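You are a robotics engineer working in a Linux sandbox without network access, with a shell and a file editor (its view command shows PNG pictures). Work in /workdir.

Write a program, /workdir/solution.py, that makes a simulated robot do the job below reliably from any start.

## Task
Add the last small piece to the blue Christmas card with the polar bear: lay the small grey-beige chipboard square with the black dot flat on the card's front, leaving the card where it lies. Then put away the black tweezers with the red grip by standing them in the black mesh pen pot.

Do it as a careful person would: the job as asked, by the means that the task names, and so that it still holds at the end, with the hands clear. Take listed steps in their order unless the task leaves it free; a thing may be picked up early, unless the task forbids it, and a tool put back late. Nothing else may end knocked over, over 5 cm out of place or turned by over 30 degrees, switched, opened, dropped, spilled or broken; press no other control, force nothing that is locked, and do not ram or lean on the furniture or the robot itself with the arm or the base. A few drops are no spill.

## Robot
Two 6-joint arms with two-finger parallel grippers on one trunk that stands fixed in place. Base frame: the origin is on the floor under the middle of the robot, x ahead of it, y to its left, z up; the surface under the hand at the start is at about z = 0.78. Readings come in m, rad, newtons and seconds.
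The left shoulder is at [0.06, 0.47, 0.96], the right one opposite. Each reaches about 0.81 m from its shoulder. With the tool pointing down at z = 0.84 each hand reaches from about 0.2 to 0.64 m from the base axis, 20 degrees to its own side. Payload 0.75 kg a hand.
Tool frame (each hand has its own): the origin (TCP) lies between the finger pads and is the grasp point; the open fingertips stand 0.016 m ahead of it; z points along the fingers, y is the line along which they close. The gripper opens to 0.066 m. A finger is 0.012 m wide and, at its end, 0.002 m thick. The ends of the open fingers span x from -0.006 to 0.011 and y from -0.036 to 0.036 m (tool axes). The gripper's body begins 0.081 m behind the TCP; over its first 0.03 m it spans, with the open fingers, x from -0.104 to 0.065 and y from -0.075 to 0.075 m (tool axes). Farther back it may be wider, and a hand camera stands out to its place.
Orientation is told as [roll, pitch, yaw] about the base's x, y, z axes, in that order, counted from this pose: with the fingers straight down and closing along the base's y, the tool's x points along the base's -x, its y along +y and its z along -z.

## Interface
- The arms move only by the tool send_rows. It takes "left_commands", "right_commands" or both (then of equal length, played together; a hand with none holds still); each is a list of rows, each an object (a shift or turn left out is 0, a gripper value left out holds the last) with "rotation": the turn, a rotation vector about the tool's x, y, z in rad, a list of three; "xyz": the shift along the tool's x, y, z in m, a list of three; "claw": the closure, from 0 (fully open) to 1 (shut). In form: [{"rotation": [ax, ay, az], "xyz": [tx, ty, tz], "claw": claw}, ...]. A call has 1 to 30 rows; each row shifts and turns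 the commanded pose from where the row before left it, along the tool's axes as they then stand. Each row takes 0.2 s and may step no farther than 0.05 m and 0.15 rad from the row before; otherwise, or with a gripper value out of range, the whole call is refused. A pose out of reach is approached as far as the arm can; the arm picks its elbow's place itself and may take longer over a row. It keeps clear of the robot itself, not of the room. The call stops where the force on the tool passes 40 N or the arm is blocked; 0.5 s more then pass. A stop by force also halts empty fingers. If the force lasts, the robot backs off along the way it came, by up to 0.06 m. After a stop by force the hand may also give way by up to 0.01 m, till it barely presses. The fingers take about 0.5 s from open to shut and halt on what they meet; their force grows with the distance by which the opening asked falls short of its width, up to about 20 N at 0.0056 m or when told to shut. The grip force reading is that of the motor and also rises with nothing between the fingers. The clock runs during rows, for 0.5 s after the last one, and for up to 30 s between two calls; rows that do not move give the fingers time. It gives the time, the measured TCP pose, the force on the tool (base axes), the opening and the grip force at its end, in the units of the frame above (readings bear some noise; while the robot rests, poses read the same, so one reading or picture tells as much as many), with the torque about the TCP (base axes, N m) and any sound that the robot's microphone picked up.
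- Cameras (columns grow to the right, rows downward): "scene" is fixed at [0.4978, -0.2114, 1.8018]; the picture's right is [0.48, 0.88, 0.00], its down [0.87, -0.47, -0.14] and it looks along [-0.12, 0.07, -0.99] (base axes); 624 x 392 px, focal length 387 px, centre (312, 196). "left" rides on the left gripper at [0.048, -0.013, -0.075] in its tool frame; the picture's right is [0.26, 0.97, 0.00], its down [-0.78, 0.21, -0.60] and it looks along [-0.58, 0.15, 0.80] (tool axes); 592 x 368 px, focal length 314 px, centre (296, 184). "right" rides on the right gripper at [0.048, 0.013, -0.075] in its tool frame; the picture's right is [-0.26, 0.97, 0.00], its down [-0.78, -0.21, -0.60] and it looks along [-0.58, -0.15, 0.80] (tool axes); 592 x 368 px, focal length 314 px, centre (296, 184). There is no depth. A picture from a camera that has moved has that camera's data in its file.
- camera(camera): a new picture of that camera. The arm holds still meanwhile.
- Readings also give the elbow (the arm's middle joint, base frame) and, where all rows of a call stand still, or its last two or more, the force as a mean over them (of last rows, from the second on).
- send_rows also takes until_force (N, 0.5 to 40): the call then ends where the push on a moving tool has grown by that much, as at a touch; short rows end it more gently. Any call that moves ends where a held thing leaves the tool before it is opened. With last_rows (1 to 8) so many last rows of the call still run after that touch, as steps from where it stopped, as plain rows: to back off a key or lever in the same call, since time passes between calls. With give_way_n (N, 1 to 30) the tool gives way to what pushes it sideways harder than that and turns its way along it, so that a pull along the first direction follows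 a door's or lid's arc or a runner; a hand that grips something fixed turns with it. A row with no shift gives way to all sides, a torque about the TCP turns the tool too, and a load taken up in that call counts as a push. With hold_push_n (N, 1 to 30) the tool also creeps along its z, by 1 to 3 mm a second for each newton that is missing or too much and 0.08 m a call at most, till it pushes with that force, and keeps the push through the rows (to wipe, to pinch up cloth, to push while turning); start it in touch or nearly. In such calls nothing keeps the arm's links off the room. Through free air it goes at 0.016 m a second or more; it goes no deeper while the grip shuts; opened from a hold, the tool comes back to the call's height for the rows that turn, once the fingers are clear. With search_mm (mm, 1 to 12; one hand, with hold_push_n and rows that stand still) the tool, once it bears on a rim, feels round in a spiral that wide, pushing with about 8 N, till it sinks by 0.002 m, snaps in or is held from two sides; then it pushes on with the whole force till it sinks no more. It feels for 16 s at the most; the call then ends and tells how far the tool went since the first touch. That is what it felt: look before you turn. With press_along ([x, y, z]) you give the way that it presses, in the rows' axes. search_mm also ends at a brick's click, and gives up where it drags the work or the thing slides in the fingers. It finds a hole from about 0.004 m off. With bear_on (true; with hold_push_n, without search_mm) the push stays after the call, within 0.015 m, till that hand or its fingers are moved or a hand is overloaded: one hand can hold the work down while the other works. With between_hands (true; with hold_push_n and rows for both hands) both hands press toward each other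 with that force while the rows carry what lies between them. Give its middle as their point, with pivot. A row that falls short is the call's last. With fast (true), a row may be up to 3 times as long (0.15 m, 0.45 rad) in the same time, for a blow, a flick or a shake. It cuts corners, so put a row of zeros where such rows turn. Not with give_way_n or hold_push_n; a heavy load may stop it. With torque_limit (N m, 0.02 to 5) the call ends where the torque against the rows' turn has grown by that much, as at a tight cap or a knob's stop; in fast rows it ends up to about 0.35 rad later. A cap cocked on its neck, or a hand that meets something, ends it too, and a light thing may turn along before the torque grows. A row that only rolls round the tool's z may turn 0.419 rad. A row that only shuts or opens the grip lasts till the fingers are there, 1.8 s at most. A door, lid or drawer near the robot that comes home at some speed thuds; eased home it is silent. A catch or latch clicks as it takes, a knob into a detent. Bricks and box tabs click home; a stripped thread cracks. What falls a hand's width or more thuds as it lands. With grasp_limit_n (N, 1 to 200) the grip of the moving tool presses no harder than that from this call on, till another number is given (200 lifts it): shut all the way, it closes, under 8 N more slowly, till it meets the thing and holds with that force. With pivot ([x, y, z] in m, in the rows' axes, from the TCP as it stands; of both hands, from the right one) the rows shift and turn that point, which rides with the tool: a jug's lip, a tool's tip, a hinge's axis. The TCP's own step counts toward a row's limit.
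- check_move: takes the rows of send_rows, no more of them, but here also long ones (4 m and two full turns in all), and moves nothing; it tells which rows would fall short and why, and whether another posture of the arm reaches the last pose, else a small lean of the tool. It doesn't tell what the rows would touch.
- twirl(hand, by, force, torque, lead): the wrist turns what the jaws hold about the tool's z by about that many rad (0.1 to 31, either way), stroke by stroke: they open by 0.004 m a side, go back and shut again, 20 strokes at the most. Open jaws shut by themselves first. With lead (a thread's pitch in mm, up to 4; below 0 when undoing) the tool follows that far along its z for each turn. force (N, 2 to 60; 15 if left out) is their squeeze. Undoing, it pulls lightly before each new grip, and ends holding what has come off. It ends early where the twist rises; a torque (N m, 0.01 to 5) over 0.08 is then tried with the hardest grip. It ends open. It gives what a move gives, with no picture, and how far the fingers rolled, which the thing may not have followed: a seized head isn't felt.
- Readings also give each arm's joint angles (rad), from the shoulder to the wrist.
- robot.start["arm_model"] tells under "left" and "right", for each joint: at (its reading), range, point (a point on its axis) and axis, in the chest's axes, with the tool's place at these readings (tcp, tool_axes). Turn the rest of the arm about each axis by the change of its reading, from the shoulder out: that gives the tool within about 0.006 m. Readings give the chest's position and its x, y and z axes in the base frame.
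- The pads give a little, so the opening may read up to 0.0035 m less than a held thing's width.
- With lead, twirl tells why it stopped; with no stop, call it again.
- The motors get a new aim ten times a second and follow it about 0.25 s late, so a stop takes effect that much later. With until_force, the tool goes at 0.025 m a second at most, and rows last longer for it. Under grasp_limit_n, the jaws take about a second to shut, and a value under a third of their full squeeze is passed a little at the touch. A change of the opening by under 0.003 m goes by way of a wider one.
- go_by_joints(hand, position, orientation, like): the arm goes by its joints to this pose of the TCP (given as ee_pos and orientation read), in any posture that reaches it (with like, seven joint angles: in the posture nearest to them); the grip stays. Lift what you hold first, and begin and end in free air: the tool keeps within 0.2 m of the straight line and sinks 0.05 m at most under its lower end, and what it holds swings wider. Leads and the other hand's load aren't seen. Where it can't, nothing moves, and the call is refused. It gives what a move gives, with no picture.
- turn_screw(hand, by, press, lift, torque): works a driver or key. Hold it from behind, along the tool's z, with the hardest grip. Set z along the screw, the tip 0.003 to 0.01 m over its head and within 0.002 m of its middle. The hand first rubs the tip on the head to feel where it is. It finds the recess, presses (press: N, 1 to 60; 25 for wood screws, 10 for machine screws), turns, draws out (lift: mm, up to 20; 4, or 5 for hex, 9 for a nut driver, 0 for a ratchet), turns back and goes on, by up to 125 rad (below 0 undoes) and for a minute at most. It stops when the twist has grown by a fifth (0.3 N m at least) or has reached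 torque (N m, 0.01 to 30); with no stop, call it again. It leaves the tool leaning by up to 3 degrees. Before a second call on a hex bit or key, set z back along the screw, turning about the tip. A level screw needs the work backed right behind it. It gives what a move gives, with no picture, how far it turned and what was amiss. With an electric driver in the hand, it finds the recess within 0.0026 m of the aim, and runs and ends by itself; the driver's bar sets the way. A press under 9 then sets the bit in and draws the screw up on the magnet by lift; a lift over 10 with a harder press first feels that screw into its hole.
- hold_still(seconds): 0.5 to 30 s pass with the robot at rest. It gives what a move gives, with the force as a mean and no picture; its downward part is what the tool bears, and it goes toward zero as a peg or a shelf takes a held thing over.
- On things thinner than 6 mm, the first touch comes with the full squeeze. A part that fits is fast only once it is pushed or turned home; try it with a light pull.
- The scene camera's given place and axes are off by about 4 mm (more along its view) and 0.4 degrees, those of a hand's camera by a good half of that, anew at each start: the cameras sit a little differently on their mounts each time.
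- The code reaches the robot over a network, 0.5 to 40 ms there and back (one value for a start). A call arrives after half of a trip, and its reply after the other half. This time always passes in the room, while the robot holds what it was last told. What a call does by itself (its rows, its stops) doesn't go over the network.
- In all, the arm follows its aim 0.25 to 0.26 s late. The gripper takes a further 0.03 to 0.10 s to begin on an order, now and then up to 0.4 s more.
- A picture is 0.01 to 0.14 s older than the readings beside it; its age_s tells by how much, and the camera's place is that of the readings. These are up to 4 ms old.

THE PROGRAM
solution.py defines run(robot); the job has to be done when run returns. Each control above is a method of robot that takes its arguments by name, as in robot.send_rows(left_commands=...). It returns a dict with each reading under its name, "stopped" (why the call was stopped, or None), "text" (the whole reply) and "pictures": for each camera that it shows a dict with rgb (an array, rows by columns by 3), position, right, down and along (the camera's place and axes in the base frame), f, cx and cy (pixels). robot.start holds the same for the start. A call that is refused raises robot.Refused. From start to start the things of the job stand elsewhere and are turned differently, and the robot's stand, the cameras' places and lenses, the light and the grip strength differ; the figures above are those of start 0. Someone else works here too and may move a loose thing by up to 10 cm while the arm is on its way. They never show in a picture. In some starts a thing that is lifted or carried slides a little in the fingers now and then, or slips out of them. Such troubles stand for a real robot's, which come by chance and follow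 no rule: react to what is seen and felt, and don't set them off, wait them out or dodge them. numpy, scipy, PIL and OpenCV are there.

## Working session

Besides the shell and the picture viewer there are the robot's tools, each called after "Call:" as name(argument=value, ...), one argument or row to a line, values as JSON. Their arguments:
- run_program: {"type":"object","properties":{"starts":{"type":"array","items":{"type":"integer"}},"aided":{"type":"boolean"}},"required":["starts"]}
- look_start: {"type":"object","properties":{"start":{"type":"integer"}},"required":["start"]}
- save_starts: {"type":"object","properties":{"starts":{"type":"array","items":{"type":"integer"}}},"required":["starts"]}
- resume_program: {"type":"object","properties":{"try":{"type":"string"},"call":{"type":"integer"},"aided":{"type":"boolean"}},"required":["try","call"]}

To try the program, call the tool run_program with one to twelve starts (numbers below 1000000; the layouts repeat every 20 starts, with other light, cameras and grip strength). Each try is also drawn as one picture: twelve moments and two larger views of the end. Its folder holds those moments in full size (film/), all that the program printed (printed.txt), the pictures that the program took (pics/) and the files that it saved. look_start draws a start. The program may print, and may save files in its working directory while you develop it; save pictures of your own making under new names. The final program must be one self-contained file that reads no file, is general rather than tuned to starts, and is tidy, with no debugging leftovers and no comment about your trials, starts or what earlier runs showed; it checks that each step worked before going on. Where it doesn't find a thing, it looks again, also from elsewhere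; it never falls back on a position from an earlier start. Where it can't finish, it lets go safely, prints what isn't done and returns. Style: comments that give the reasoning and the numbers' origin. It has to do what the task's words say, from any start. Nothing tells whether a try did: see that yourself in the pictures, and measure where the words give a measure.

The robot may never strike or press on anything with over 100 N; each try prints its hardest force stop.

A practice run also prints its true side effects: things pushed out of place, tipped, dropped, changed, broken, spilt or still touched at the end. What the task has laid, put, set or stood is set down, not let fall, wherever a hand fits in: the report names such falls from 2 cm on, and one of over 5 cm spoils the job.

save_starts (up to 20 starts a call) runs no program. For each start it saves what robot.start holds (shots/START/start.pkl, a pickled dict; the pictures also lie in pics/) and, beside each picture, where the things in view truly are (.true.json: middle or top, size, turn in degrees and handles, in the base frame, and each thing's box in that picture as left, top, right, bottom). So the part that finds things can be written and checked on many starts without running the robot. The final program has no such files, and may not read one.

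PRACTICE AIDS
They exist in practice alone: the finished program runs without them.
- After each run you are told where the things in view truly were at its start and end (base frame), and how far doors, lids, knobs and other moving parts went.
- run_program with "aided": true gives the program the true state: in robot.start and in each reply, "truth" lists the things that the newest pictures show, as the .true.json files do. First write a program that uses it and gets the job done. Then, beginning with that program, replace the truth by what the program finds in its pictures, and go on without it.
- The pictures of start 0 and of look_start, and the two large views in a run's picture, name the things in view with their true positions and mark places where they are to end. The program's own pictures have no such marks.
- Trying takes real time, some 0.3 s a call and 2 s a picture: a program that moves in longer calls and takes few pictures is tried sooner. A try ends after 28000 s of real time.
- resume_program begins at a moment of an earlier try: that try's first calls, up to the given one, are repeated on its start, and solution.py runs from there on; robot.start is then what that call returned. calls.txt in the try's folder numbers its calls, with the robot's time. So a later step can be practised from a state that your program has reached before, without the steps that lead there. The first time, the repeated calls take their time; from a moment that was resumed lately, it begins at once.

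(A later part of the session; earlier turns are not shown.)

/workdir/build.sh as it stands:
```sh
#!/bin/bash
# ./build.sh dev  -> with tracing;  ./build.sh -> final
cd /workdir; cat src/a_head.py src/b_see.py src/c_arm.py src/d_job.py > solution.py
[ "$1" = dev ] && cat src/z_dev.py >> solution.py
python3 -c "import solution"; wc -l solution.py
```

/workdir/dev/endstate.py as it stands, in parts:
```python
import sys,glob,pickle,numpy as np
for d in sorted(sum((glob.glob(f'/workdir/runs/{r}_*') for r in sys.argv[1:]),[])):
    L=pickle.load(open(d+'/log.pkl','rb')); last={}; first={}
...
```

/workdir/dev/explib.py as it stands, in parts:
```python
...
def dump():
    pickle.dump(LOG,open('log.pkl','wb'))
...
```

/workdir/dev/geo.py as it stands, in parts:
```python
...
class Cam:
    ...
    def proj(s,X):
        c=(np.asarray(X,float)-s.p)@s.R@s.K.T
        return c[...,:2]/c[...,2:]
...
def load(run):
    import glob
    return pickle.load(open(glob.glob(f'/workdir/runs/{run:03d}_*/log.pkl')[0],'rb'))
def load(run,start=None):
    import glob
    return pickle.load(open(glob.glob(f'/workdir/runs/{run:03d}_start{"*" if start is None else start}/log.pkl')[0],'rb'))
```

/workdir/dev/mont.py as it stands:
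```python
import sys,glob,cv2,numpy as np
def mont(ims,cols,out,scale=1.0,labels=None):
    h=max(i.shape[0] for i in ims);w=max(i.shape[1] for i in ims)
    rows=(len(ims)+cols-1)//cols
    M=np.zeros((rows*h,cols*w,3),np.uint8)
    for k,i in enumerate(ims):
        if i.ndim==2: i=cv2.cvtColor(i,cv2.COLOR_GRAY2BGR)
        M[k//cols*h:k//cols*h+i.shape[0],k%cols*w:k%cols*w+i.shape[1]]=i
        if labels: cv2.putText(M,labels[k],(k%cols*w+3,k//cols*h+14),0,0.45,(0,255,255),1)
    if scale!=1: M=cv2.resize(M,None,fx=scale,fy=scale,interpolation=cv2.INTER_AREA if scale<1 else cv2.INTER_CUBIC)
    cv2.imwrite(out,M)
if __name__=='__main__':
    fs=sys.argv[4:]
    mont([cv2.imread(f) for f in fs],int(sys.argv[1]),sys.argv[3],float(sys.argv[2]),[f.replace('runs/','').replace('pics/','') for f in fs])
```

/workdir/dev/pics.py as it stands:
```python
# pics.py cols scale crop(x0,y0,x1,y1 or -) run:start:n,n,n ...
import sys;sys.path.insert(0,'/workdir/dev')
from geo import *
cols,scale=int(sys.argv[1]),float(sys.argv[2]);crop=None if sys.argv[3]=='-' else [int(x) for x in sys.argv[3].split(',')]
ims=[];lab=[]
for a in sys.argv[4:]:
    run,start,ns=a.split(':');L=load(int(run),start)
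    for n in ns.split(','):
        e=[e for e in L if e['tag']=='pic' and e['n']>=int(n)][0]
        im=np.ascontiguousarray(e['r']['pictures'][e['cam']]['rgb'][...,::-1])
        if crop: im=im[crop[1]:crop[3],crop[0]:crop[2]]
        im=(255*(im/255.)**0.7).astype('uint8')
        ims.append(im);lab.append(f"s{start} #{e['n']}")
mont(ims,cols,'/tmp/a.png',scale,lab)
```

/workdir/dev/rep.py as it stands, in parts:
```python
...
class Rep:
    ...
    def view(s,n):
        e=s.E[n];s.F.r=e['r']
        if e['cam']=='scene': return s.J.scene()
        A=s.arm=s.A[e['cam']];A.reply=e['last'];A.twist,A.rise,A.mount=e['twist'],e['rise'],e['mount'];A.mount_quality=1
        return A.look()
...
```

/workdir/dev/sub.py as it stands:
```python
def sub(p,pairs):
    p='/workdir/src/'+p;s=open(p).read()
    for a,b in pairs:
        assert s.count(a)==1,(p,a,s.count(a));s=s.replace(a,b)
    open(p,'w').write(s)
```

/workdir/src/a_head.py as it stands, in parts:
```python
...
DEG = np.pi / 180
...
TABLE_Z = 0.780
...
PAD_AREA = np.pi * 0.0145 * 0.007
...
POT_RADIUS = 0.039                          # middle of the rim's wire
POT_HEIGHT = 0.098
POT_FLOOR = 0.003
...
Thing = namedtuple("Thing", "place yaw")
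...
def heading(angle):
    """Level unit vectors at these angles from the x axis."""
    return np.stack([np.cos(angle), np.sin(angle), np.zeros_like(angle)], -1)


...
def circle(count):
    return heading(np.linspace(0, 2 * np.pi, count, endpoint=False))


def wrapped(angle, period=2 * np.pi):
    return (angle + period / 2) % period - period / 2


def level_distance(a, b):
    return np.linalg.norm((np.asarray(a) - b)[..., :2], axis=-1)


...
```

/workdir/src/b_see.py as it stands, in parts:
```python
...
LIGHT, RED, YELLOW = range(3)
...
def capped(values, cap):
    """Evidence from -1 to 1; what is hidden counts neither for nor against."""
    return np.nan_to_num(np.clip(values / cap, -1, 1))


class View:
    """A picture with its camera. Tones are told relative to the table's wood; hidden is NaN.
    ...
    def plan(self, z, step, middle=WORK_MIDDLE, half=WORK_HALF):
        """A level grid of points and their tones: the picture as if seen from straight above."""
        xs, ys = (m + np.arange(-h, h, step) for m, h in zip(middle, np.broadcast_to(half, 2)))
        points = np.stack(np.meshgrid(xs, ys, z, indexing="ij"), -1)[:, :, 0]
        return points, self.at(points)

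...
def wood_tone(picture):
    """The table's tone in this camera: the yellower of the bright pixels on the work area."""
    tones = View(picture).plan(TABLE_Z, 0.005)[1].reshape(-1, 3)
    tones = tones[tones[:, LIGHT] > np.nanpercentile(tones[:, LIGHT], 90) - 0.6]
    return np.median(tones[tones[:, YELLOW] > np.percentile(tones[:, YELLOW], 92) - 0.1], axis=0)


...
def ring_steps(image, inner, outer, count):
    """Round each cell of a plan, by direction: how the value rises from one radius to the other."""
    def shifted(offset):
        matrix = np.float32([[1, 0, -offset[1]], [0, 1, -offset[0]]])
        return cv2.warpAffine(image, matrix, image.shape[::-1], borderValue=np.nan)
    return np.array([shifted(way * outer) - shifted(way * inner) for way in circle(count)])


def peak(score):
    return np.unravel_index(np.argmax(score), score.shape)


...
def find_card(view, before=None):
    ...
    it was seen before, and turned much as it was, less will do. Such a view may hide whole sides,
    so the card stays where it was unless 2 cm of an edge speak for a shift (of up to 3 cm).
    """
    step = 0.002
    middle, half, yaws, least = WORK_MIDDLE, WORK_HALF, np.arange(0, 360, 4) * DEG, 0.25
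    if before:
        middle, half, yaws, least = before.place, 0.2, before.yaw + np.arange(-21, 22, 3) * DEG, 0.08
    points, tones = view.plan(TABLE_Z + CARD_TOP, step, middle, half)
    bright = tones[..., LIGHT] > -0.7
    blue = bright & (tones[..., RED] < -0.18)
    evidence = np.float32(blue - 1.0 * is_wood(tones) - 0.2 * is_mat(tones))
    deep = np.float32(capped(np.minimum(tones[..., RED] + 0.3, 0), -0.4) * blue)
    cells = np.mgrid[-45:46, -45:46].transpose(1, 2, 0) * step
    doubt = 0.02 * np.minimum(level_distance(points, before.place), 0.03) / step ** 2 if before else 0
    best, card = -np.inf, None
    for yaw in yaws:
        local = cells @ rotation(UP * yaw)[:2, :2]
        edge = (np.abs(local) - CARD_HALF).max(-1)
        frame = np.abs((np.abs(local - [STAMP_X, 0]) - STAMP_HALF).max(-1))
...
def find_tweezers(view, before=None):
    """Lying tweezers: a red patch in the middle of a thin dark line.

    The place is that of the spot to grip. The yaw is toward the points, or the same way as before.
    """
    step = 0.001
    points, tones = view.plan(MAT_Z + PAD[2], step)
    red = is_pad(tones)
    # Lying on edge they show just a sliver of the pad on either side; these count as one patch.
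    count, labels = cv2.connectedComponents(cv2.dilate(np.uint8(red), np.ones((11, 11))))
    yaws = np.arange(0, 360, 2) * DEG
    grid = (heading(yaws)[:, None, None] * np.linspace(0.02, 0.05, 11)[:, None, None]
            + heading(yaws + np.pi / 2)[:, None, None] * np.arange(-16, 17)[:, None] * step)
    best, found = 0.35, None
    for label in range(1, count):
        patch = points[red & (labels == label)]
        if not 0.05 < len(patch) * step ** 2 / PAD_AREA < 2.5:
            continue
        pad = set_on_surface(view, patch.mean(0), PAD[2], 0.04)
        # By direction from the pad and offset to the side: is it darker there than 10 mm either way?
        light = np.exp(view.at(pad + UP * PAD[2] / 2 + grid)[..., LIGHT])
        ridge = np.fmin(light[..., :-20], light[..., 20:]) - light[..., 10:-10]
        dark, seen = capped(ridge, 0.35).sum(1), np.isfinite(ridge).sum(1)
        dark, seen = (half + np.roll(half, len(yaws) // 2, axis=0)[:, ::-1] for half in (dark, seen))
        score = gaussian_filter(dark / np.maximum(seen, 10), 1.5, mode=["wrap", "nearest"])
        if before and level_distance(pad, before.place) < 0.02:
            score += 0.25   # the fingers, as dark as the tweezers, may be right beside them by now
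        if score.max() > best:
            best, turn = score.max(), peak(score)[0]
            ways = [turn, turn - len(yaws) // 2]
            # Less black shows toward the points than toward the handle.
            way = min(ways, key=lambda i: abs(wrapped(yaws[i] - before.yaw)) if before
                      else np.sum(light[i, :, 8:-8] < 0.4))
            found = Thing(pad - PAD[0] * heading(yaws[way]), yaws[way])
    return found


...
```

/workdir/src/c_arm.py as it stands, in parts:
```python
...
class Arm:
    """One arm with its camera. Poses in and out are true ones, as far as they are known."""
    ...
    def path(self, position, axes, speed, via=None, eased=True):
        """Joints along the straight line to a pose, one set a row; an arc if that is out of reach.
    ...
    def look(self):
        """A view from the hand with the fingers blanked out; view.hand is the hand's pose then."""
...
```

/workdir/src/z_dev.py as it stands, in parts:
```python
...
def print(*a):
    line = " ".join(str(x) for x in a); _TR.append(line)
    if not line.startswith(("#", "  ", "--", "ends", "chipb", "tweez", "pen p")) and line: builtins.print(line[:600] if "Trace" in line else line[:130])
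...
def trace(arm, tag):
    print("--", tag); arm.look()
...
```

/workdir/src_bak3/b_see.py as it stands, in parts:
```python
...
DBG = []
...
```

Call:
save_starts(
  starts=[2060,2061,2062,2063,2064,2065,2066,2067,2068,2069,2070,2071,2072,2073,2074,2075,2076,2077,2078,2079],
)

```text
shots/2060: start.pkl, pics/000_scene.true.json, pics/000_right.true.json, pics/000_left.true.json
shots/2061: start.pkl, pics/000_scene.true.json, pics/000_right.true.json, pics/000_left.true.json
shots/2062: start.pkl, pics/000_scene.true.json, pics/000_right.true.json, pics/000_left.true.json
shots/2063: start.pkl, pics/000_scene.true.json, pics/000_right.true.json, pics/000_left.true.json
shots/2064: start.pkl, pics/000_scene.true.json, pics/000_right.true.json, pics/000_left.true.json
shots/2065: start.pkl, pics/000_scene.true.json, pics/000_right.true.json, pics/000_left.true.json
shots/2066: start.pkl, pics/000_scene.true.json, pics/000_right.true.json, pics/000_left.true.json
shots/2067: start.pkl, pics/000_scene.true.json, pics/000_right.true.json, pics/000_left.true.json
shots/2068: start.pkl, pics/000_scene.true.json, pics/000_right.true.json, pics/000_left.true.json
shots/2069: start.pkl, pics/000_scene.true.json, pics/000_right.true.json, pics/000_left.true.json
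shots/2070: start.pkl, pics/000_scene.true.json, pics/000_right.true.json, pics/000_left.true.json
shots/2071: start.pkl, pics/000_scene.true.json, pics/000_right.true.json, pics/000_left.true.json
shots/2072: start.pkl, pics/000_scene.true.json, pics/000_right.true.json, pics/000_left.true.json
shots/2073: start.pkl, pics/000_scene.true.json, pics/000_right.true.json, pics/000_left.true.json
shots/2074: start.pkl, pics/000_scene.true.json, pics/000_right.true.json, pics/000_left.true.json
shots/2075: start.pkl, pics/000_scene.true.json, pics/000_right.true.json, pics/000_left.true.json
shots/2076: start.pkl, pics/000_scene.true.json, pics/000_right.true.json, pics/000_left.true.json
shots/2077: start.pkl, pics/000_scene.true.json, pics/000_right.true.json, pics/000_left.true.json
shots/2078: start.pkl, pics/000_scene.true.json, pics/000_right.true.json, pics/000_left.true.json
shots/2079: start.pkl, pics/000_scene.true.json, pics/000_right.true.json, pics/000_left.true.json
```

Call:
save_starts(
  starts=[2080,2081,2082,2083,2084,2085,2086,2087,2088,2089,2090,2091,2092,2093,2094,2095,2096,2097,2098,2099],
)

```text
shots/2080: start.pkl, pics/000_scene.true.json, pics/000_right.true.json, pics/000_left.true.json
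shots/2081: start.pkl, pics/000_scene.true.json, pics/000_right.true.json, pics/000_left.true.json
shots/2082: start.pkl, pics/000_scene.true.json, pics/000_right.true.json, pics/000_left.true.json
shots/2083: start.pkl, pics/000_scene.true.json, pics/000_right.true.json, pics/000_left.true.json
shots/2084: start.pkl, pics/000_scene.true.json, pics/000_right.true.json, pics/000_left.true.json
shots/2085: start.pkl, pics/000_scene.true.json, pics/000_right.true.json, pics/000_left.true.json
shots/2086: start.pkl, pics/000_scene.true.json, pics/000_right.true.json, pics/000_left.true.json
shots/2087: start.pkl, pics/000_scene.true.json, pics/000_right.true.json, pics/000_left.true.json
shots/2088: start.pkl, pics/000_scene.true.json, pics/000_right.true.json, pics/000_left.true.json
shots/2089: start.pkl, pics/000_scene.true.json, pics/000_right.true.json, pics/000_left.true.json
shots/2090: start.pkl, pics/000_scene.true.json, pics/000_right.true.json, pics/000_left.true.json
shots/2091: start.pkl, pics/000_scene.true.json, pics/000_right.true.json, pics/000_left.true.json
shots/2092: start.pkl, pics/000_scene.true.json, pics/000_right.true.json, pics/000_left.true.json
shots/2093: start.pkl, pics/000_scene.true.json, pics/000_right.true.json, pics/000_left.true.json
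shots/2094: start.pkl, pics/000_scene.true.json, pics/000_right.true.json, pics/000_left.true.json
shots/2095: start.pkl, pics/000_scene.true.json, pics/000_right.true.json, pics/000_left.true.json
shots/2096: start.pkl, pics/000_scene.true.json, pics/000_right.true.json, pics/000_left.true.json
shots/2097: start.pkl, pics/000_scene.true.json, pics/000_right.true.json, pics/000_left.true.json
shots/2098: start.pkl, pics/000_scene.true.json, pics/000_right.true.json, pics/000_left.true.json
shots/2099: start.pkl, pics/000_scene.true.json, pics/000_right.true.json, pics/000_left.true.json
```

Call:
save_starts(
  starts=[2100,2101,2102,2103,2104,2105,2106,2107,2108,2109,2110,2111,2112,2113,2114,2115,2116,2117,2118,2119],
)

```text
shots/2100: start.pkl, pics/000_scene.true.json, pics/000_right.true.json, pics/000_left.true.json
shots/2101: start.pkl, pics/000_scene.true.json, pics/000_right.true.json, pics/000_left.true.json
shots/2102: start.pkl, pics/000_scene.true.json, pics/000_right.true.json, pics/000_left.true.json
shots/2103: start.pkl, pics/000_scene.true.json, pics/000_right.true.json, pics/000_left.true.json
shots/2104: start.pkl, pics/000_scene.true.json, pics/000_right.true.json, pics/000_left.true.json
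shots/2105: start.pkl, pics/000_scene.true.json, pics/000_right.true.json, pics/000_left.true.json
shots/2106: start.pkl, pics/000_scene.true.json, pics/000_right.true.json, pics/000_left.true.json
shots/2107: start.pkl, pics/000_scene.true.json, pics/000_right.true.json, pics/000_left.true.json
shots/2108: start.pkl, pics/000_scene.true.json, pics/000_right.true.json, pics/000_left.true.json
shots/2109: start.pkl, pics/000_scene.true.json, pics/000_right.true.json, pics/000_left.true.json
shots/2110: start.pkl, pics/000_scene.true.json, pics/000_right.true.json, pics/000_left.true.json
shots/2111: start.pkl, pics/000_scene.true.json, pics/000_right.true.json, pics/000_left.true.json
shots/2112: start.pkl, pics/000_scene.true.json, pics/000_right.true.json, pics/000_left.true.json
shots/2113: start.pkl, pics/000_scene.true.json, pics/000_right.true.json, pics/000_left.true.json
shots/2114: start.pkl, pics/000_scene.true.json, pics/000_right.true.json, pics/000_left.true.json
shots/2115: start.pkl, pics/000_scene.true.json, pics/000_right.true.json, pics/000_left.true.json
shots/2116: start.pkl, pics/000_scene.true.json, pics/000_right.true.json, pics/000_left.true.json
shots/2117: start.pkl, pics/000_scene.true.json, pics/000_right.true.json, pics/000_left.true.json
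shots/2118: start.pkl, pics/000_scene.true.json, pics/000_right.true.json, pics/000_left.true.json
shots/2119: start.pkl, pics/000_scene.true.json, pics/000_right.true.json, pics/000_left.true.json
```

```bash
cd /workdir; cat > dev/tscene.py <<'E'
# scene finders on all saved starts and on the first picture of all aided runs; prints only outliers
import sys,time,pickle,glob,json,os
exec(open('/workdir/src/a_head.py').read()+open('/workdir/src/b_see.py').read())
cv2.setNumThreads(1)
np.set_printoptions(suppress=True,linewidth=200,precision=2)
def cases():
    for s in sorted(int(x.split('/')[-1]) for x in glob.glob('/workdir/shots/*')):
        yield s
def get(s):
    d=pickle.load(open(f'/workdir/shots/{s}/start.pkl','rb'))
    j=json.load(open(f'/workdir/shots/{s}/pics/000_scene.true.json'))
    return d,{t['name']:t for t in (j if isinstance(j,list) else j['things'])}
F=dict(s=('chipboard square',find_square),c=('card front',find_card),p=('pen pot',find_pot),t=('tweezers',find_tweezers))
def one(s):
    d,T=get(s);p=d['pictures']['scene'];v=View(p,wood_tone(p));out=[];bad=False
    for k in sys.argv[1]:
        n,f=F[k];r=f(v);q=T.get(n)
        if q is None: out.append(n[:4]+' hidden '+('none' if r is None else str(r.place)));bad|=r is not None;continue
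        if r is None: out.append(n[:4]+' NONE');bad=True;continue
        yaw=q['yaw']*DEG if 'yaw' in q else np.arctan2(q['axis'][1],q['axis'][0])+np.pi/2
        e=(r.place-q['centre'])[:2]*1e3;dy=wrapped(r.yaw-yaw+np.pi*(k=='t'),np.pi/2 if k=='s' else 2*np.pi)/DEG*(k!='p')
        if np.linalg.norm(e)>(30 if k=='t' else 22) or abs(dy)>12 or (r.place[2]>.783)!=(k=='t'):
            bad=True;out.append('%s %.0f %.0f z%.3f %.0fd'%(n[:4],*e,r.place[2],dy))
    return f'{s} '+' | '.join(out) if bad else None
if __name__=='__main__':
    from multiprocessing import Pool
    S=[int(a) for a in sys.argv[2:]] or list(cases())
    with Pool(2) as P:
        for r in P.imap(one,S):
            if r: print(r)
    print(len(S),'starts')
E
time python3 dev/tscene.py scpt
```

```text
136 chip 6 -12 z0.780 21d | card 272 105 z0.786 22d
2022 pen  -61 558 z0.780 0d | twee hidden [ 0.68 -0.19  0.79]
2031 pen  NONE
2037 pen  -29 67 z0.780 0d
2043 pen  9 407 z0.780 0d
2052 chip 7 9 z0.780 17d
2095 pen  15 346 z0.780 0d
140 starts
real	2m41.212s
user	5m0.982s
sys	0m13.376s
```

```bash
cd /workdir; cat > /tmp/c.py <<'E'
import sys;sys.path.insert(0,'/workdir/dev')
from geo import *
import json
ims=[];lab=[]
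for s in (2022,2031,2037,2043,2052,2095):
    d=pickle.load(open(f'/workdir/shots/{s}/start.pkl','rb'));p=d['pictures']['scene']
    j=json.load(open(f'/workdir/shots/{s}/pics/000_scene.true.json'));T={t['name']:t for t in (j if isinstance(j,list) else j['things'])}
    a=np.ascontiguousarray(p['rgb'][...,::-1]);u=Cam(p).proj(T['pen pot']['centre']).astype(int)
    cv2.circle(a,tuple(map(int,u)),32,(0,255,0),1);ims.append(cv2.resize(a,(624,392)));lab.append(str(s))
mont(ims,3,'/tmp/a.png',.85,lab)
E
python3 /tmp/c.py
```

```text
(no output)
```

View /tmp/a.png

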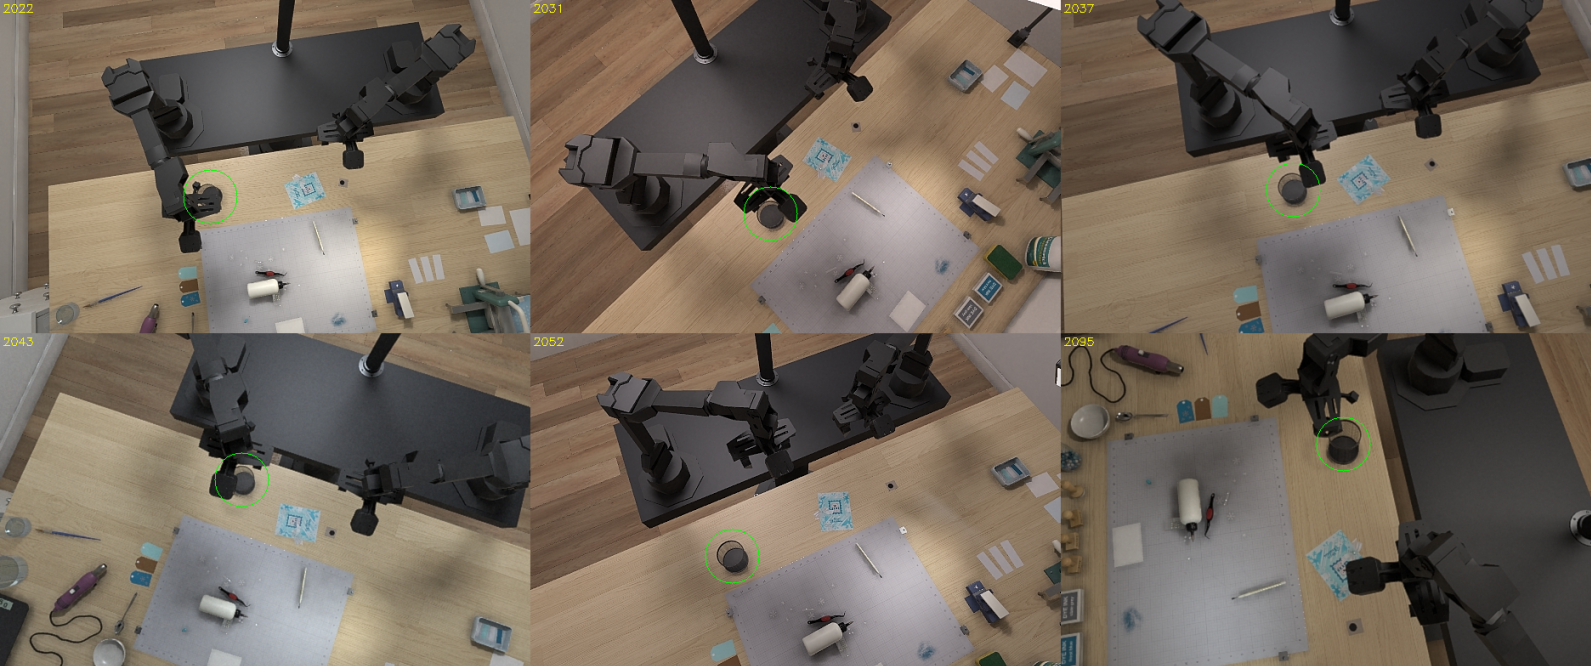

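```bash
cd /workdir; cat > /tmp/c.py <<'E'
import sys,glob,pickle
exec(open('/workdir/src/a_head.py').read()+open('/workdir/src/b_see.py').read())
np.set_printoptions(suppress=True,linewidth=200,precision=2)
rows=[];clips=[];seen=set()
for d in sorted(glob.glob('/workdir/runs/0[123][0-9]_*'))[::-1]:
    s=d.split('start')[1]
    if s in seen or int(d.split('/')[-1][:3]) in range(20,29) or int(d.split('/')[-1][:3])<15: continue
    try: L=pickle.load(open(d+'/log.pkl','rb'))
    except Exception: continue
    seen.add(s)
    w=wood_tone(L[0]['r']['pictures']['scene'])
    e=[e for e in L if e.get('cam')=='scene'][0];view=View(e['r']['pictures']['scene'],w)
    step=.002
    points, low = view.plan(TABLE_Z + POT_FLOOR, step)
    high = view.plan(TABLE_Z + POT_HEIGHT - 0.001, step)[1]
    rim = ring_steps(high[..., LIGHT], POT_RADIUS / step, POT_RADIUS / step + 3, 36)
    foot = ring_steps(low[..., LIGHT], POT_RADIUS / step - 4, POT_RADIUS / step + 3, 36)
    score = (2 * capped(rim, 0.9).mean(0) + capped(foot, 0.4).mean(0)) / 3
    b=score.max();p=points[peak(score)];score[level_distance(points,p)<.05]=0
    rows.append((b-score.max(),b,score.max(),*points[peak(score)][:2],int(s)))
    c={}
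    for e in L:
        if e['tag']=='pic':
            im=e['r']['pictures'][e['cam']]['rgb'];c[e['cam']]=max(c.get(e['cam'],(0,0)),((im.max(-1)>=251).mean(),e['n']))
    clips+=[(round(float(v[0]),3),k,d[-12:],v[1]) for k,v in c.items()]
print(len(rows));print(np.array(sorted(rows))[:6]);print(sorted(clips)[::-1][:12])
cl=[]
for f in glob.glob('/workdir/shots/*/start.pkl'):
    for k,p in pickle.load(open(f,'rb'))['pictures'].items(): cl.append((round(float((p['rgb'].max(-1)>=251).mean()),3),k,f.split('/')[-2]))
print(sorted(cl)[::-1][:14])
E
python3 /tmp/c.py
```

```text
69
[[  0.23   0.65   0.42   0.46  -0.3   70.  ]
 [  0.26   0.74   0.48   0.46  -0.2  125.  ]
 [  0.31   0.62   0.31   0.38  -0.34 122.  ]
 [  0.31   0.59   0.28   0.69  -0.44 147.  ]
 [  0.31   0.72   0.41   0.46  -0.19  85.  ]
 [  0.34   0.7    0.36   0.45  -0.24  68.  ]]
[(0.141, 'scene', '031_start136', 3), (0.033, 'right', '029_start118', 38), (0.029, 'right', '030_start132', 35), (0.026, 'right', '019_start107', 39), (0.021, 'right', '029_start114', 38), (0.02, 'right', '/016_start79', 37), (0.017, 'right', '029_start117', 49), (0.016, 'right', '030_start124', 113), (0.015, 'scene', '/016_start79', 3), (0.015, 'right', '/018_start84', 43), (0.013, 'right', '030_start130', 77), (0.012, 'right', '031_start147', 36)]
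[(0.116, 'scene', '136'), (0.03, 'scene', '2005'), (0.024, 'right', '2028'), (0.012, 'left', '2042'), (0.008, 'right', '2051'), (0.006, 'left', '2092'), (0.004, 'right', '2029'), (0.004, 'left', '2012'), (0.003, 'scene', '2111'), (0.003, 'left', '2008'), (0.001, 'scene', '2092'), (0.001, 'scene', '2031'), (0.001, 'scene', '2030'), (0.001, 'scene', '2008')]
```

```bash
cd /workdir; python3 - <<'E'
import sys; sys.path.insert(0,'/workdir/dev')
from sub import sub
sub('b_see.py',[("""    bright = tones[..., LIGHT] > -0.7
    blue = bright & (tones[..., RED] < -0.18)
""","""    # Where the camera's red is overexposed, the mat looks as blue as the card, but plain.
    patterned = cv2.morphologyEx(np.nan_to_num(tones[..., RED]), cv2.MORPH_GRADIENT, np.ones((9, 9))) > 0.1
    blue = patterned & (tones[..., LIGHT] > -0.7) & (tones[..., RED] < -0.18)
""")])
E
cat > /tmp/c.py <<'E'
import sys,glob,pickle,json,re
import numpy as np
def mod(d):
    g={};exec(''.join(open(f'/workdir/{d}/{f}').read() for f in('a_head.py','b_see.py','c_arm.py')),g);return g
O,N=mod('src_bak6'),mod('src')
np.set_printoptions(suppress=True,linewidth=200,precision=3)
class R:
    def camera(s,camera): return s.r
n=0;diff=[]
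for d in sorted(glob.glob('/workdir/runs/03[01]_*')+glob.glob('/workdir/runs/0[12]9_*')):
    if '136' in d: continue
    L=pickle.load(open(d+'/log.pkl','rb'));tr=open(d+'/trace.txt').read().split('\n')
    r=R();r.start=L[0]['r'];arms={}
    e=[e for e in L if e.get('cam')=='scene'][0]
    card=O['find_card'](O['View'](e['r']['pictures']['scene'],O['wood_tone'](r.start['pictures']['scene'])))
    for i,l in enumerate(tr):
        if ' look ' in l and ('find_card' in tr[i+1] or ('find_square' in tr[i+1] and 'find_card' in tr[i+2])):
            k=int(re.match(r'#(\d+)',l)[1]);e=[e for e in L if e.get('n')==k][0]
            a=arms.get(e['cam']) or arms.setdefault(e['cam'],N['Arm'](r,e['cam']))
            a.reply=e['last'];a.twist,a.rise,a.mount,a.mount_quality=e['twist'],e['rise'],e['mount'],1;r.r=e['r'];v=a.look()
            o,w=O['find_card'](v,card),N['find_card'](v,card);n+=1
            if (o is None)!=(w is None): print(d[-8:],k,o,w)
            elif o:
                diff.append(np.linalg.norm(o.place-w.place))
                if diff[-1]>.005: print(d[-8:],k,'old',o.place-card.place,'new',w.place-card.place)
print(n,np.percentile(diff,[50,90,100]))
E
python3 /tmp/c.py; python3 dev/tscene.py c
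sed "s/d,T=get(s);p=d\['pictures'\]\['scene'\];/d,T=get(s);p=d['pictures']['scene'];g=np.array([1.08,1,.93] if s%2 else [.94,1,1.06]);g=g*np.exp(5.2-wood_tone(p)[0]);p=dict(p,rgb=np.clip(p['rgb']*g,0,255));/" dev/tscene.py > /tmp/tover.py; python3 /tmp/tover.py sct $(seq 2060 2099)
```

```text
97 [0. 0. 0.]
140 starts
40 starts
```

```bash
cd /workdir; grep -c "1.08" /tmp/tover.py; awk '/find_tweezers/{f=1} f' runs/031_start141/trace.txt | grep "tweezers\|Setback\| grip \|level\|touch_down" | sed 's/deg \[[^]]*\] F \[[^]]*\]//; s/find_tweezers/ft/; s/  */ /g' | cut -c1-150 | awk '/^ ft/{printf "%s", $0; next}{print}' | cut -c1-260
```

```text
1
 ft [ 681.8 -185.6 786. ] y76.0 ft [ 680.2 -209.1 786. ] y80.0 ft [ 677.8 -209.9 786. ] y80.0#42(0) t65.6 r level twist [3. 3.9 0.2] rise 4.0 w66.0/0.1 
 ft [ 680.5 -195.8 786. ] y78.0#47(4) t77.0 r move to [ 0.6769 -0.1995 0.8203] err [-3.1 -0.5 -5.5] w26.0/0.0 tweezers[0.687, -0.189, 0.791] y-99.0 t2
 ft [ 685.3 -188.8 786. ] y76.0#52(4) t86.4 r move to [ 0.6817 -0.1925 0.8203] err [-2.1 0.3 -3.4] w26.0/0.1 tweezers[0.686, -0.188, 0.791] y-100.0 t2
 ft [ 687. -184.7 786. ] y76.0 ft [ 687.2 -184.9 786. ] y76.0#57(2) t92.5 r touch_down to [ 0.6836 -0.1886 0.8073] err [0.5 0.1 1.9] w26.0/0.1 
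 ft [ 684.6 -188.9 786. ] y76.0#61(1) t95.8 r set_opening w15.0/3.0 tweezers[0.689, -0.19, 0.791] y-107.0 t4
#62(2) t96.7 r grip w15.0/2.3 
#63(1) t97.6 r set_opening w14.6/9.6 tweezers[0.69, -0.19, 0.791] y-108.0 t4
#63(1) t97.6 r grip w14.6/9.6 
#64(1) t100.2 r move to [ 0.6863 -0.1881 0.8245] err [0.1 0.1 0.4] w0.0/17.5 ! tweezers[0.696, -0.191, 0.79] y-107.0 t0
Setback: stopped in row 10 (right hand): the held thing left the tool; the commanded pose is now the measured one
#65(1) t101.1 r grip w0.0/17.9 
 ft [ 690. -187.4 786. ] y70.0 ft [ 688.3 -210.6 786. ] y72.0 ft [ 686.6 -208.5 786. ] y72.0#80(0) t129.8 r level twist [3.9 2.6 1.6] rise 1.3 w66.0/0.0 
 ft [ 688.3 -194.9 786. ] y72.0 ft [ 695.2 -189.3 786. ] y70.0 ft [ 695.4 -189.8 786. ] y72.0#93(2) t157.8 r touch_down to [ 0.6914 -0.1931 0.8073] err [ 1.6 -0.8 3.5] w26.2/0.1 
 ft [ 690. -197.2 786. ] y70.0 ft [ 690.6 -195.7 786. ] y72.0#102(4) t175.1 r touch_down to [ 0.6866 -0.1991 0.8073] err [ 0.8 0.3 -2.5] w26.2/0.1 
 ft [ 693.9 -190.2 786. ] y70.0#106(1) t178.3 r set_opening w15.0/5.7 tweezers[0.697, -0.191, 0.791] y-107.0 t1
#107(2) t179.3 r grip w15.0/5.4 
#108(1) t180.2 r grip w15.0/6.0 
#109(1) t182.5 r move to [ 0.6888 -0.1982 0.8262] err [0.7 0.9 6.9] w0.0/24.9 ! tweezers[0.71, -0.191, 0.79] y-108.0 t0
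Setback: stopped in row 5 (right hand): the held thing left the tool; the commanded pose is now the measured one
#110(1) t183.4 r grip w0.0/25.2 
 ft [ 703.3 -187.4 786. ] y70.0 ft [ 703.9 -206.1 786. ] y70.0 ft [ 700.8 -206. 786. ] y70.0#125(0) t212.5 r level twist [ 3.6 4. -0.2] rise 2.6 w66.0/0.1 
 ft [ 703.5 -195.4 786. ] y70.0 ft [ 712. -185.4 786. ] y68.0 ft [ 711.3 -186.2 786. ] y68.0#135(2) t236.6 r touch_down to [ 0.707 -0.1891 0.8074] err [0.2 1.2 3.1] w28.4/0.2 
 ft [ 708.6 -190.1 786. ] y68.0#139(1) t240.0 r set_opening w14.5/3.0 tweezers[0.713, -0.192, 0.791] y-111.0 t0
#140(2) t240.9 r grip w14.5/2.9 
#141(1) t241.9 r set_opening w13.8/8.5 tweezers[0.713, -0.192, 0.791] y-112.0 t1
#142(2) t242.8 r grip w13.9/8.1 
#143(1) t244.3 r move to [ 0.7098 -0.1876 0.8285] err [ 0.8 -0.3 6.9] w13.4/7.3 tweezers[0.714, -0.193, 0.814] y-113.0 t4
#144(1) t248.4 r move to [ 0.6638 -0.3095 0.8766] err [2.9 0.2 5.7] w13.4/7.1 tweezers[0.662, -0.329, 0.864] y-118.0 t41
#145(1) t249.9 r move to [ 0.3964 -0.303 0.9801] err [250.2 -3.6 -59.3] w0.0/25.4 ! tweezers[0.617, -0.319, 0.794] y-132.0 t90
Setback: stopped in row 5 (right hand): the held thing left the tool; the commanded pose is now the measured one
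#146(1) t250.8 r grip w0.0/25.7 
 ft [ 609.4 -315.9 786. ] y46.0 ft [ 589.6 -343. 786. ] y48.0 ft [ 581.3 -345.7 786. ] y48.0#164(0) t288.7 r level twist [ 4.7 2.7 -0. ] rise 6.5 w66.0/0.0 
 ft [ 594.3 -329. 786. ] y48.0#166(1) t299.7 r move to [ 0.5917 -0.33 0.8195] err [ 0.2 -1.2 1.5] w25.2/0.3 tweezers[0.624, -0.315, 0.795] y-133.0 t102
 ft NoneSetback: the hand does not see the tweezers at the same place as before
#168(1) t301.8 r move to [ 0.5376 -0.3801 0.93 ] err [ 3.8 -2.8 2.7] w25.2/0.0 tweezers[0.623, -0.315, 0.794] y-133.0 t90
 ft [ 612.4 -310.2 786. ] y48.0 ft [ 594.4 -337.5 786. ] y48.0 ft [ 588.8 -340.5 786. ] y48.0#176(0) t318.1 r level twist [3.7 2.7 1. ] rise 6.7 w66.0/0.0 
 ft [ 598.9 -324.9 786. ] y48.0#179(2) t329.9 r move to [ 0.5964 -0.3259 0.8195] err [-0.3 -1. -0.3] w25.8/0.1 tweezers[0.624, -0.316, 0.794] y-127.0 t90
 ft NoneSetback: the hand does not see the tweezers at the same place as before
#181(1) t331.9 r move to [ 0.5403 -0.3768 0.93 ] err [ 3.2 -0.3 4.1] w25.8/0.2 tweezers[0.624, -0.316, 0.794] y-125.0 t90
 ft [ 614.1 -314.2 786. ] y56.0 ft [ 595.6 -343.7 786. ] y56.0 ft [ 589.3 -347. 786. ] y56.0#189(0) t348.2 r level twist [3.5 2.8 1.6] rise 7.4 w66.0/0.1 
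 ft [ 598.4 -328.4 786. ] y56.0#191(1) t355.1 r move to [ 0.5947 -0.3313 0.8194] err [-0.9 0.8 -0.7] w27.2/0.1 tweezers[0.624, -0.316, 0.794] y-124.0 t90
 ft [ 612.6 -320.1 786. ] y80.0#193(1) t356.8 r move to [ 0.6088 -0.323 0.8194] err [ 0.7 -1.6 -0.6] w27.2/0.0 tweezers[0.632, -0.317, 0.794] y-110.0 t93
 ft [ 623.1 -319.6 786. ] y36.0#196(2) t359.3 r move to [ 0.6193 -0.3224 0.8194] err [ 0.9 -1.3 0.4] w27.2/0.2 tweezers[0.638, -0.319, 0.797] y-116.0 t129
 ft [ 639.5 -316.4 786. ] y64.0#199(2) t363.5 r touch_down to [ 0.6358 -0.3192 0.8064] err [ 1.6 -1. 4. ] w27.2/0.0 tweezers[0.641, -0.317, 0.795] y-128.0 t180
 ft [ 633.9 -322.8 786. ] y70.0 ft [ 633. -323. 786.] y58.0#207(2) t372.3 r touch_down to [ 0.6292 -0.3259 0.8064] err [-1. -0.6 -0.6] w27.4/0.7 
 ft [ 635.1 -320.3 786. ] y60.0#211(1) t375.6 r set_opening w15.1/3.3 tweezers[0.641, -0.317, 0.795] y-129.0 t179
#212(2) t376.5 r grip w15.1/3.0 
#213(1) t377.4 r grip w14.8/8.8 
#214(1) t378.9 r move to [ 0.6296 -0.3253 0.8254] err [ 0.6 -0.3 1.6] w14.8/8.6 tweezers[0.641, -0.317, 0.813] y-129.0 t179
#215(1) t384.3 r move to [ 0.5534 -0.4354 0.8682] err [-0.4 2.5 0.4] w14.8/8.7 tweezers[0.552, -0.438, 0.849] y-132.0 t136
#216(1) t388.7 r move to [ 0.3883 -0.321 0.9784] err [ 0.1 -0.2 1.7] w14.8/9.2 tweezers[0.382, -0.32, 0.976] y150.0 t107
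#218(1) t392.7 r move to [ 0.3631 -0.3057 0.8874] err [-4.2 0.8 -1.3] w14.8/8.4 tweezers[0.354, -0.302, 0.883] y147.0 t107
#220(1) t394.8 r move to [ 0.3502 -0.3006 0.8574] err [-1.3 -0.2 0.1] w14.8/8.8 tweezers[0.344, -0.297, 0.854] y148.0 t107 pen pot[0.356, -0.306, 0.83
#221(1) t395.7 r set_opening w21.3/0.1 tweezers[0.342, -0.295, 0.841] y149.0 t110 pen pot[0.359, -0.304, 0.829] y72.0 t0
```

```bash
cd /workdir; sed -n '/^#16[3-8]/p' runs/031_start141/trace.txt | cut -c1-190; python3 dev/pics.py 3 0.85 - 031:141:58,164,167,180,192,194
```

```text
#163(1) t288.7 r move to [ 0.5359 -0.393   0.8453] err [-1.6 -0.6 -0.8] deg [-0.2  0.4  0.3] F [-12.5, 0.0, 5.0] w66.0/0.0  
#164(1) t288.7 r look  w66.0/0.0  
#164(0) t288.7 r level twist [ 4.7  2.7 -0. ] rise 6.5 w66.0/0.0  
#165(1) t294.4 r set_opening  w27.0/0.0  
#166(1) t299.7 r move to [ 0.5917 -0.33    0.8195] err [ 0.2 -1.2  1.5] deg [-0.2  0.3 -0.1] F [-13.9, -4.2, 6.6] w25.2/0.3  tweezers[0.624, -0.315, 0.795] y-133.0 t102
#167(1) t299.7 r look  w25.2/0.3  
#168(1) t301.8 r move to [ 0.5376 -0.3801  0.93  ] err [ 3.8 -2.8  2.7] deg [-0.   0.  -0.2] F [16.0, 2.3, -3.7] w25.2/0.0  tweezers[0.623, -0.315, 0.794] y-133.0 t90
```

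View /tmp/a.png

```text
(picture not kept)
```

```bash
cd /workdir; cat > dev/twviews.py <<'E'
# collects the hand views in which the tweezers were sought (aided runs), with true tilt, into /tmp/tw.pkl
import sys,glob,pickle,re
exec(''.join(open(f'/workdir/src/{f}').read() for f in('a_head.py','b_see.py','c_arm.py')))
class R:
    def camera(s,camera): return s.r
out=[]
for d in sorted(sum((glob.glob(f'/workdir/runs/{r}_*') for r in sys.argv[1:]),[])):
    L=pickle.load(open(d+'/log.pkl','rb'));tr=open(d+'/trace.txt').read().split('\n')
    r=R();r.start=L[0]['r'];arms={};tilt={};cur=None;before=None
    for e in L:
        for t in e['r'].get('truth',[]):
            if t['name']=='tweezers': cur=t
        tilt[e.get('n')]=cur
    for i,l in enumerate(tr):
        m=re.match(r'\s+find_tweezers \[(.*)\] y(.*)',l)
        if m: before=(np.array(m[1].split(),float)/1e3,float(m[2])*DEG)
        if ' look ' in l and 'find_tweezers' in tr[i+1]:
            k=int(re.match(r'#(\d+)',l)[1]);e=[e for e in L if e.get('n')==k][0]
            if tilt[k] is None: continue
            a=arms.get(e['cam']) or arms.setdefault(e['cam'],Arm(r,e['cam']))
            a.reply=e['last'];a.twist,a.rise,a.mount,a.mount_quality=e['twist'],e['rise'],e['mount'],1;r.r=e['r'];v=a.look()
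            v.tones=v.tones.astype('float16')
            out.append(dict(name=d.split('/')[-1].replace('_start',':')+f':{k}',v=v.__dict__,before=before,truth=tilt[k],open=a.opening))
pickle.dump(out,open('/tmp/tw.pkl','wb'));print(len(out))
E
python3 dev/twviews.py 016 018 029 030 031
cat > /tmp/c.py <<'E'
import pickle
src=''.join(open(f'/workdir/src/{f}').read() for f in('a_head.py','b_see.py'))
src=src.replace("            ways = [turn,","            global DBG; DBG=(peak(score)[1]-score.shape[1]//2,best,len(patch)*step**2/PAD_AREA)\n            ways = [turn,").replace("np.arange(-16, 17)","np.arange(-19, 20)")
exec(src)
from collections import Counter
C={}
for c in pickle.load(open('/tmp/tw.pkl','rb')):
    v=View.__new__(View);v.__dict__=c['v'];v.tones=v.tones.astype('float32');DBG=None
    t=find_tweezers(v,Thing(*c['before']));edge=50<c['truth']['tilt']<130
    dy=None if t is None else round(wrapped(t.yaw-c['truth']['yaw']*DEG,np.pi)/DEG)
    if edge or t is None: print(c['name'],'far' if c['open']>.06 else 'near',c['truth']['tilt'],DBG and np.round(DBG,2).tolist(),dy,end=' | ')
    else: C.setdefault(c['open']>.06,Counter())[int(abs(DBG[0]))]+=1
print();print({k:sorted(v.items()) for k,v in C.items()})
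E
python3 /tmp/c.py
```

```text
386
031:141:162 far 90 [-8.0, 0.82, 0.25] 0 | 031:141:164 far 90 [-9.0, 1.04, 0.23] 2 | 031:141:167 near 102 [-9.0, 0.59, 0.98] -5 | 031:141:174 far 90 [-9.0, 0.82, 0.33] 1 | 031:141:176 far 90 [-7.0, 1.01, 0.3] 1 | 031:141:180 near 90 None None | 031:141:187 far 90 [-9.0, 0.8, 0.29] 3 | 031:141:189 far 90 [-9.0, 1.01, 0.26] 1 | 031:141:192 near 90 [3.0, 0.53, 0.79] 22 | 031:141:194 near 93 [-3.0, 0.41, 1.42] -34 | 031:141:197 near 129 [-6.0, 0.67, 1.94] 0 | 
{True: [(1, 26), (2, 89), (3, 7)], False: [(0, 7), (1, 118), (2, 93), (3, 12), (4, 6), (5, 6), (6, 6), (7, 3), (8, 1), (9, 1)]}
```

```bash
cd /workdir; sed -i "s/if edge or t is None: print/if not edge and abs(DBG[0])>=4: print/" /tmp/c.py; python3 /tmp/c.py | head -1; grep -l " grip  w[789]\.[0-9]/" runs/0{15,16,17,18,19,20}_*/trace.txt; for r in 019_start100 019_start104 018_start87; do echo $r $(grep -B12 -m1 " grip  w[789]\.[0-9]/" runs/$r/trace.txt | grep -o "^#[0-9]*(1) t[0-9.]* r look" | cut -d'(' -f1); done
```

```text
016:65:40 near 2 [5.0, 1.03, 0.96] 7 | 018:83:12 near 2 [5.0, 0.97, 1.16] 7 | 018:87:13 near 2 [4.0, 0.98, 1.15] 3 | 018:87:107 near 0 [5.0, 1.01, 0.36] -1 | 018:87:110 near 0 [-4.0, 0.9, 0.7] -14 | 018:87:120 near 0 [4.0, 1.04, 0.2] -4 | 018:87:136 near 0 [-5.0, 0.99, 0.64] -15 | 018:89:11 near 2 [7.0, 0.94, 1.11] 9 | 018:90:21 near 2 [4.0, 0.96, 0.39] 1 | 018:90:108 near 0 [5.0, 0.93, 0.89] 10 | 018:90:114 near 0 [7.0, 0.72, 0.95] 8 | 018:90:123 near 0 [5.0, 0.97, 0.93] 8 | 018:90:126 near 0 [6.0, 0.78, 0.92] 8 | 018:90:129 near 0 [4.0, 0.89, 0.94] 8 | 018:90:132 near 0 [4.0, 0.96, 0.96] 6 | 018:90:135 near 0 [6.0, 0.77, 0.93] 8 | 029:114:44 near 2 [6.0, 0.89, 0.92] 7 | 029:116:45 near 2 [6.0, 0.83, 0.95] 7 | 030:124:113 near 0 [7.0, 0.93, 0.91] 10 | 031:141:136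 near 0 [9.0, 0.81, 1.05] 12 | runs/018_start80/trace.txt
runs/018_start82/trace.txt
runs/018_start83/trace.txt
runs/018_start84/trace.txt
runs/018_start85/trace.txt
runs/018_start87/trace.txt
runs/018_start89/trace.txt
runs/018_start90/trace.txt
runs/019_start109/trace.txt
019_start100
019_start104
018_start87 #27 #32 #38Traceback (most recent call last):
  File "/tmp/c.py", line 12, in <module>
    else: C.setdefault(c['open']>.06,Counter())[int(abs(DBG[0]))]+=1
                                                        ~~~^^^
TypeError: 'NoneType' object is not subscriptable
```

```bash
cd /workdir; python3 - <<'E'
import sys; sys.path.insert(0,'/workdir/dev')
from sub import sub
sub('b_see.py',[("""    yaws = np.arange(0, 360, 2) * DEG
    grid = (heading(yaws)[:, None, None] * np.linspace(0.02, 0.05, 11)[:, None, None]
            + heading(yaws + np.pi / 2)[:, None, None] * np.arange(-16, 17)[:, None] * step)
""","""    yaws, offsets = np.arange(0, 360, 2) * DEG, np.arange(-16, 17) * step
    grid = (heading(yaws)[:, None, None] * np.linspace(0.02, 0.05, 11)[:, None, None]
            + heading(yaws + np.pi / 2)[:, None, None] * offsets[:, None])
"""),
("""        if not 0.05 < len(patch) * step ** 2 / PAD_AREA < 2.5:
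""","""        size = len(patch) * step ** 2 / PAD_AREA
        if not 0.05 < size < 2.5:
"""),
("""            best, turn = score.max(), peak(score)[0]
""","""            best, turn, offset = score.max(), peak(score)[0], offsets[10 + peak(score)[1]]
            if size < 0.4 and abs(offset) > 0.0055:
                # Only one of the two slivers shows, and it is 6 mm or more off the middle line.
                pad += offset * heading(yaws[turn] + np.pi / 2)
""")])
E
cat > /tmp/c.py <<'E'
import pickle,numpy as np
def mod(d):
    g={};exec(''.join(open(f'/workdir/{d}/{f}').read() for f in('a_head.py','b_see.py')),g);return g
O,N=mod('src_bak6'),mod('src')
for c in pickle.load(open('/tmp/tw.pkl','rb')):
    v=N['View'].__new__(N['View']);v.__dict__=c['v'];v.tones=v.tones.astype('float32')
    a,b=(M['find_tweezers'](v,M['Thing'](*c['before'])) for M in(O,N))
    if a and np.linalg.norm(a.place-b.place)>1e-6: print(c['name'],c['truth']['tilt'],np.round((b.place-a.place)*1e3,1))
E
python3 /tmp/c.py; ./build.sh dev; awk 'length>110{print FILENAME": "FNR}' src/[abcd]_*.py; rm -rf src_bak7; cp -r src src_bak7
```

```text
018:84:22 2 [-5.9  0.8  0. ]
018:84:38 2 [-6.   0.6  0. ]
018:84:46 2 [-6.   0.6  0. ]
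018:84:111 0 [ 5.1 -3.2  0. ]
018:87:27 0 [-6.   0.6  0. ]
018:87:32 0 [-6.   0.6  0. ]
018:87:107 0 [-5.9  0.8  0. ]
018:87:116 0 [-6.   0.4  0. ]
018:87:120 0 [-6.   0.6  0. ]
018:90:21 2 [-6.   0.6  0. ]
031:141:162 90 [ 4.5 -4.   0. ]
031:141:164 90 [ 4.5 -4.   0. ]
031:141:174 90 [ 4.5 -4.   0. ]
031:141:176 90 [ 4.5 -4.   0. ]
031:141:187 90 [ 5.  -3.4  0. ]
031:141:189 90 [ 5.  -3.4  0. ]
1409 solution.py
```

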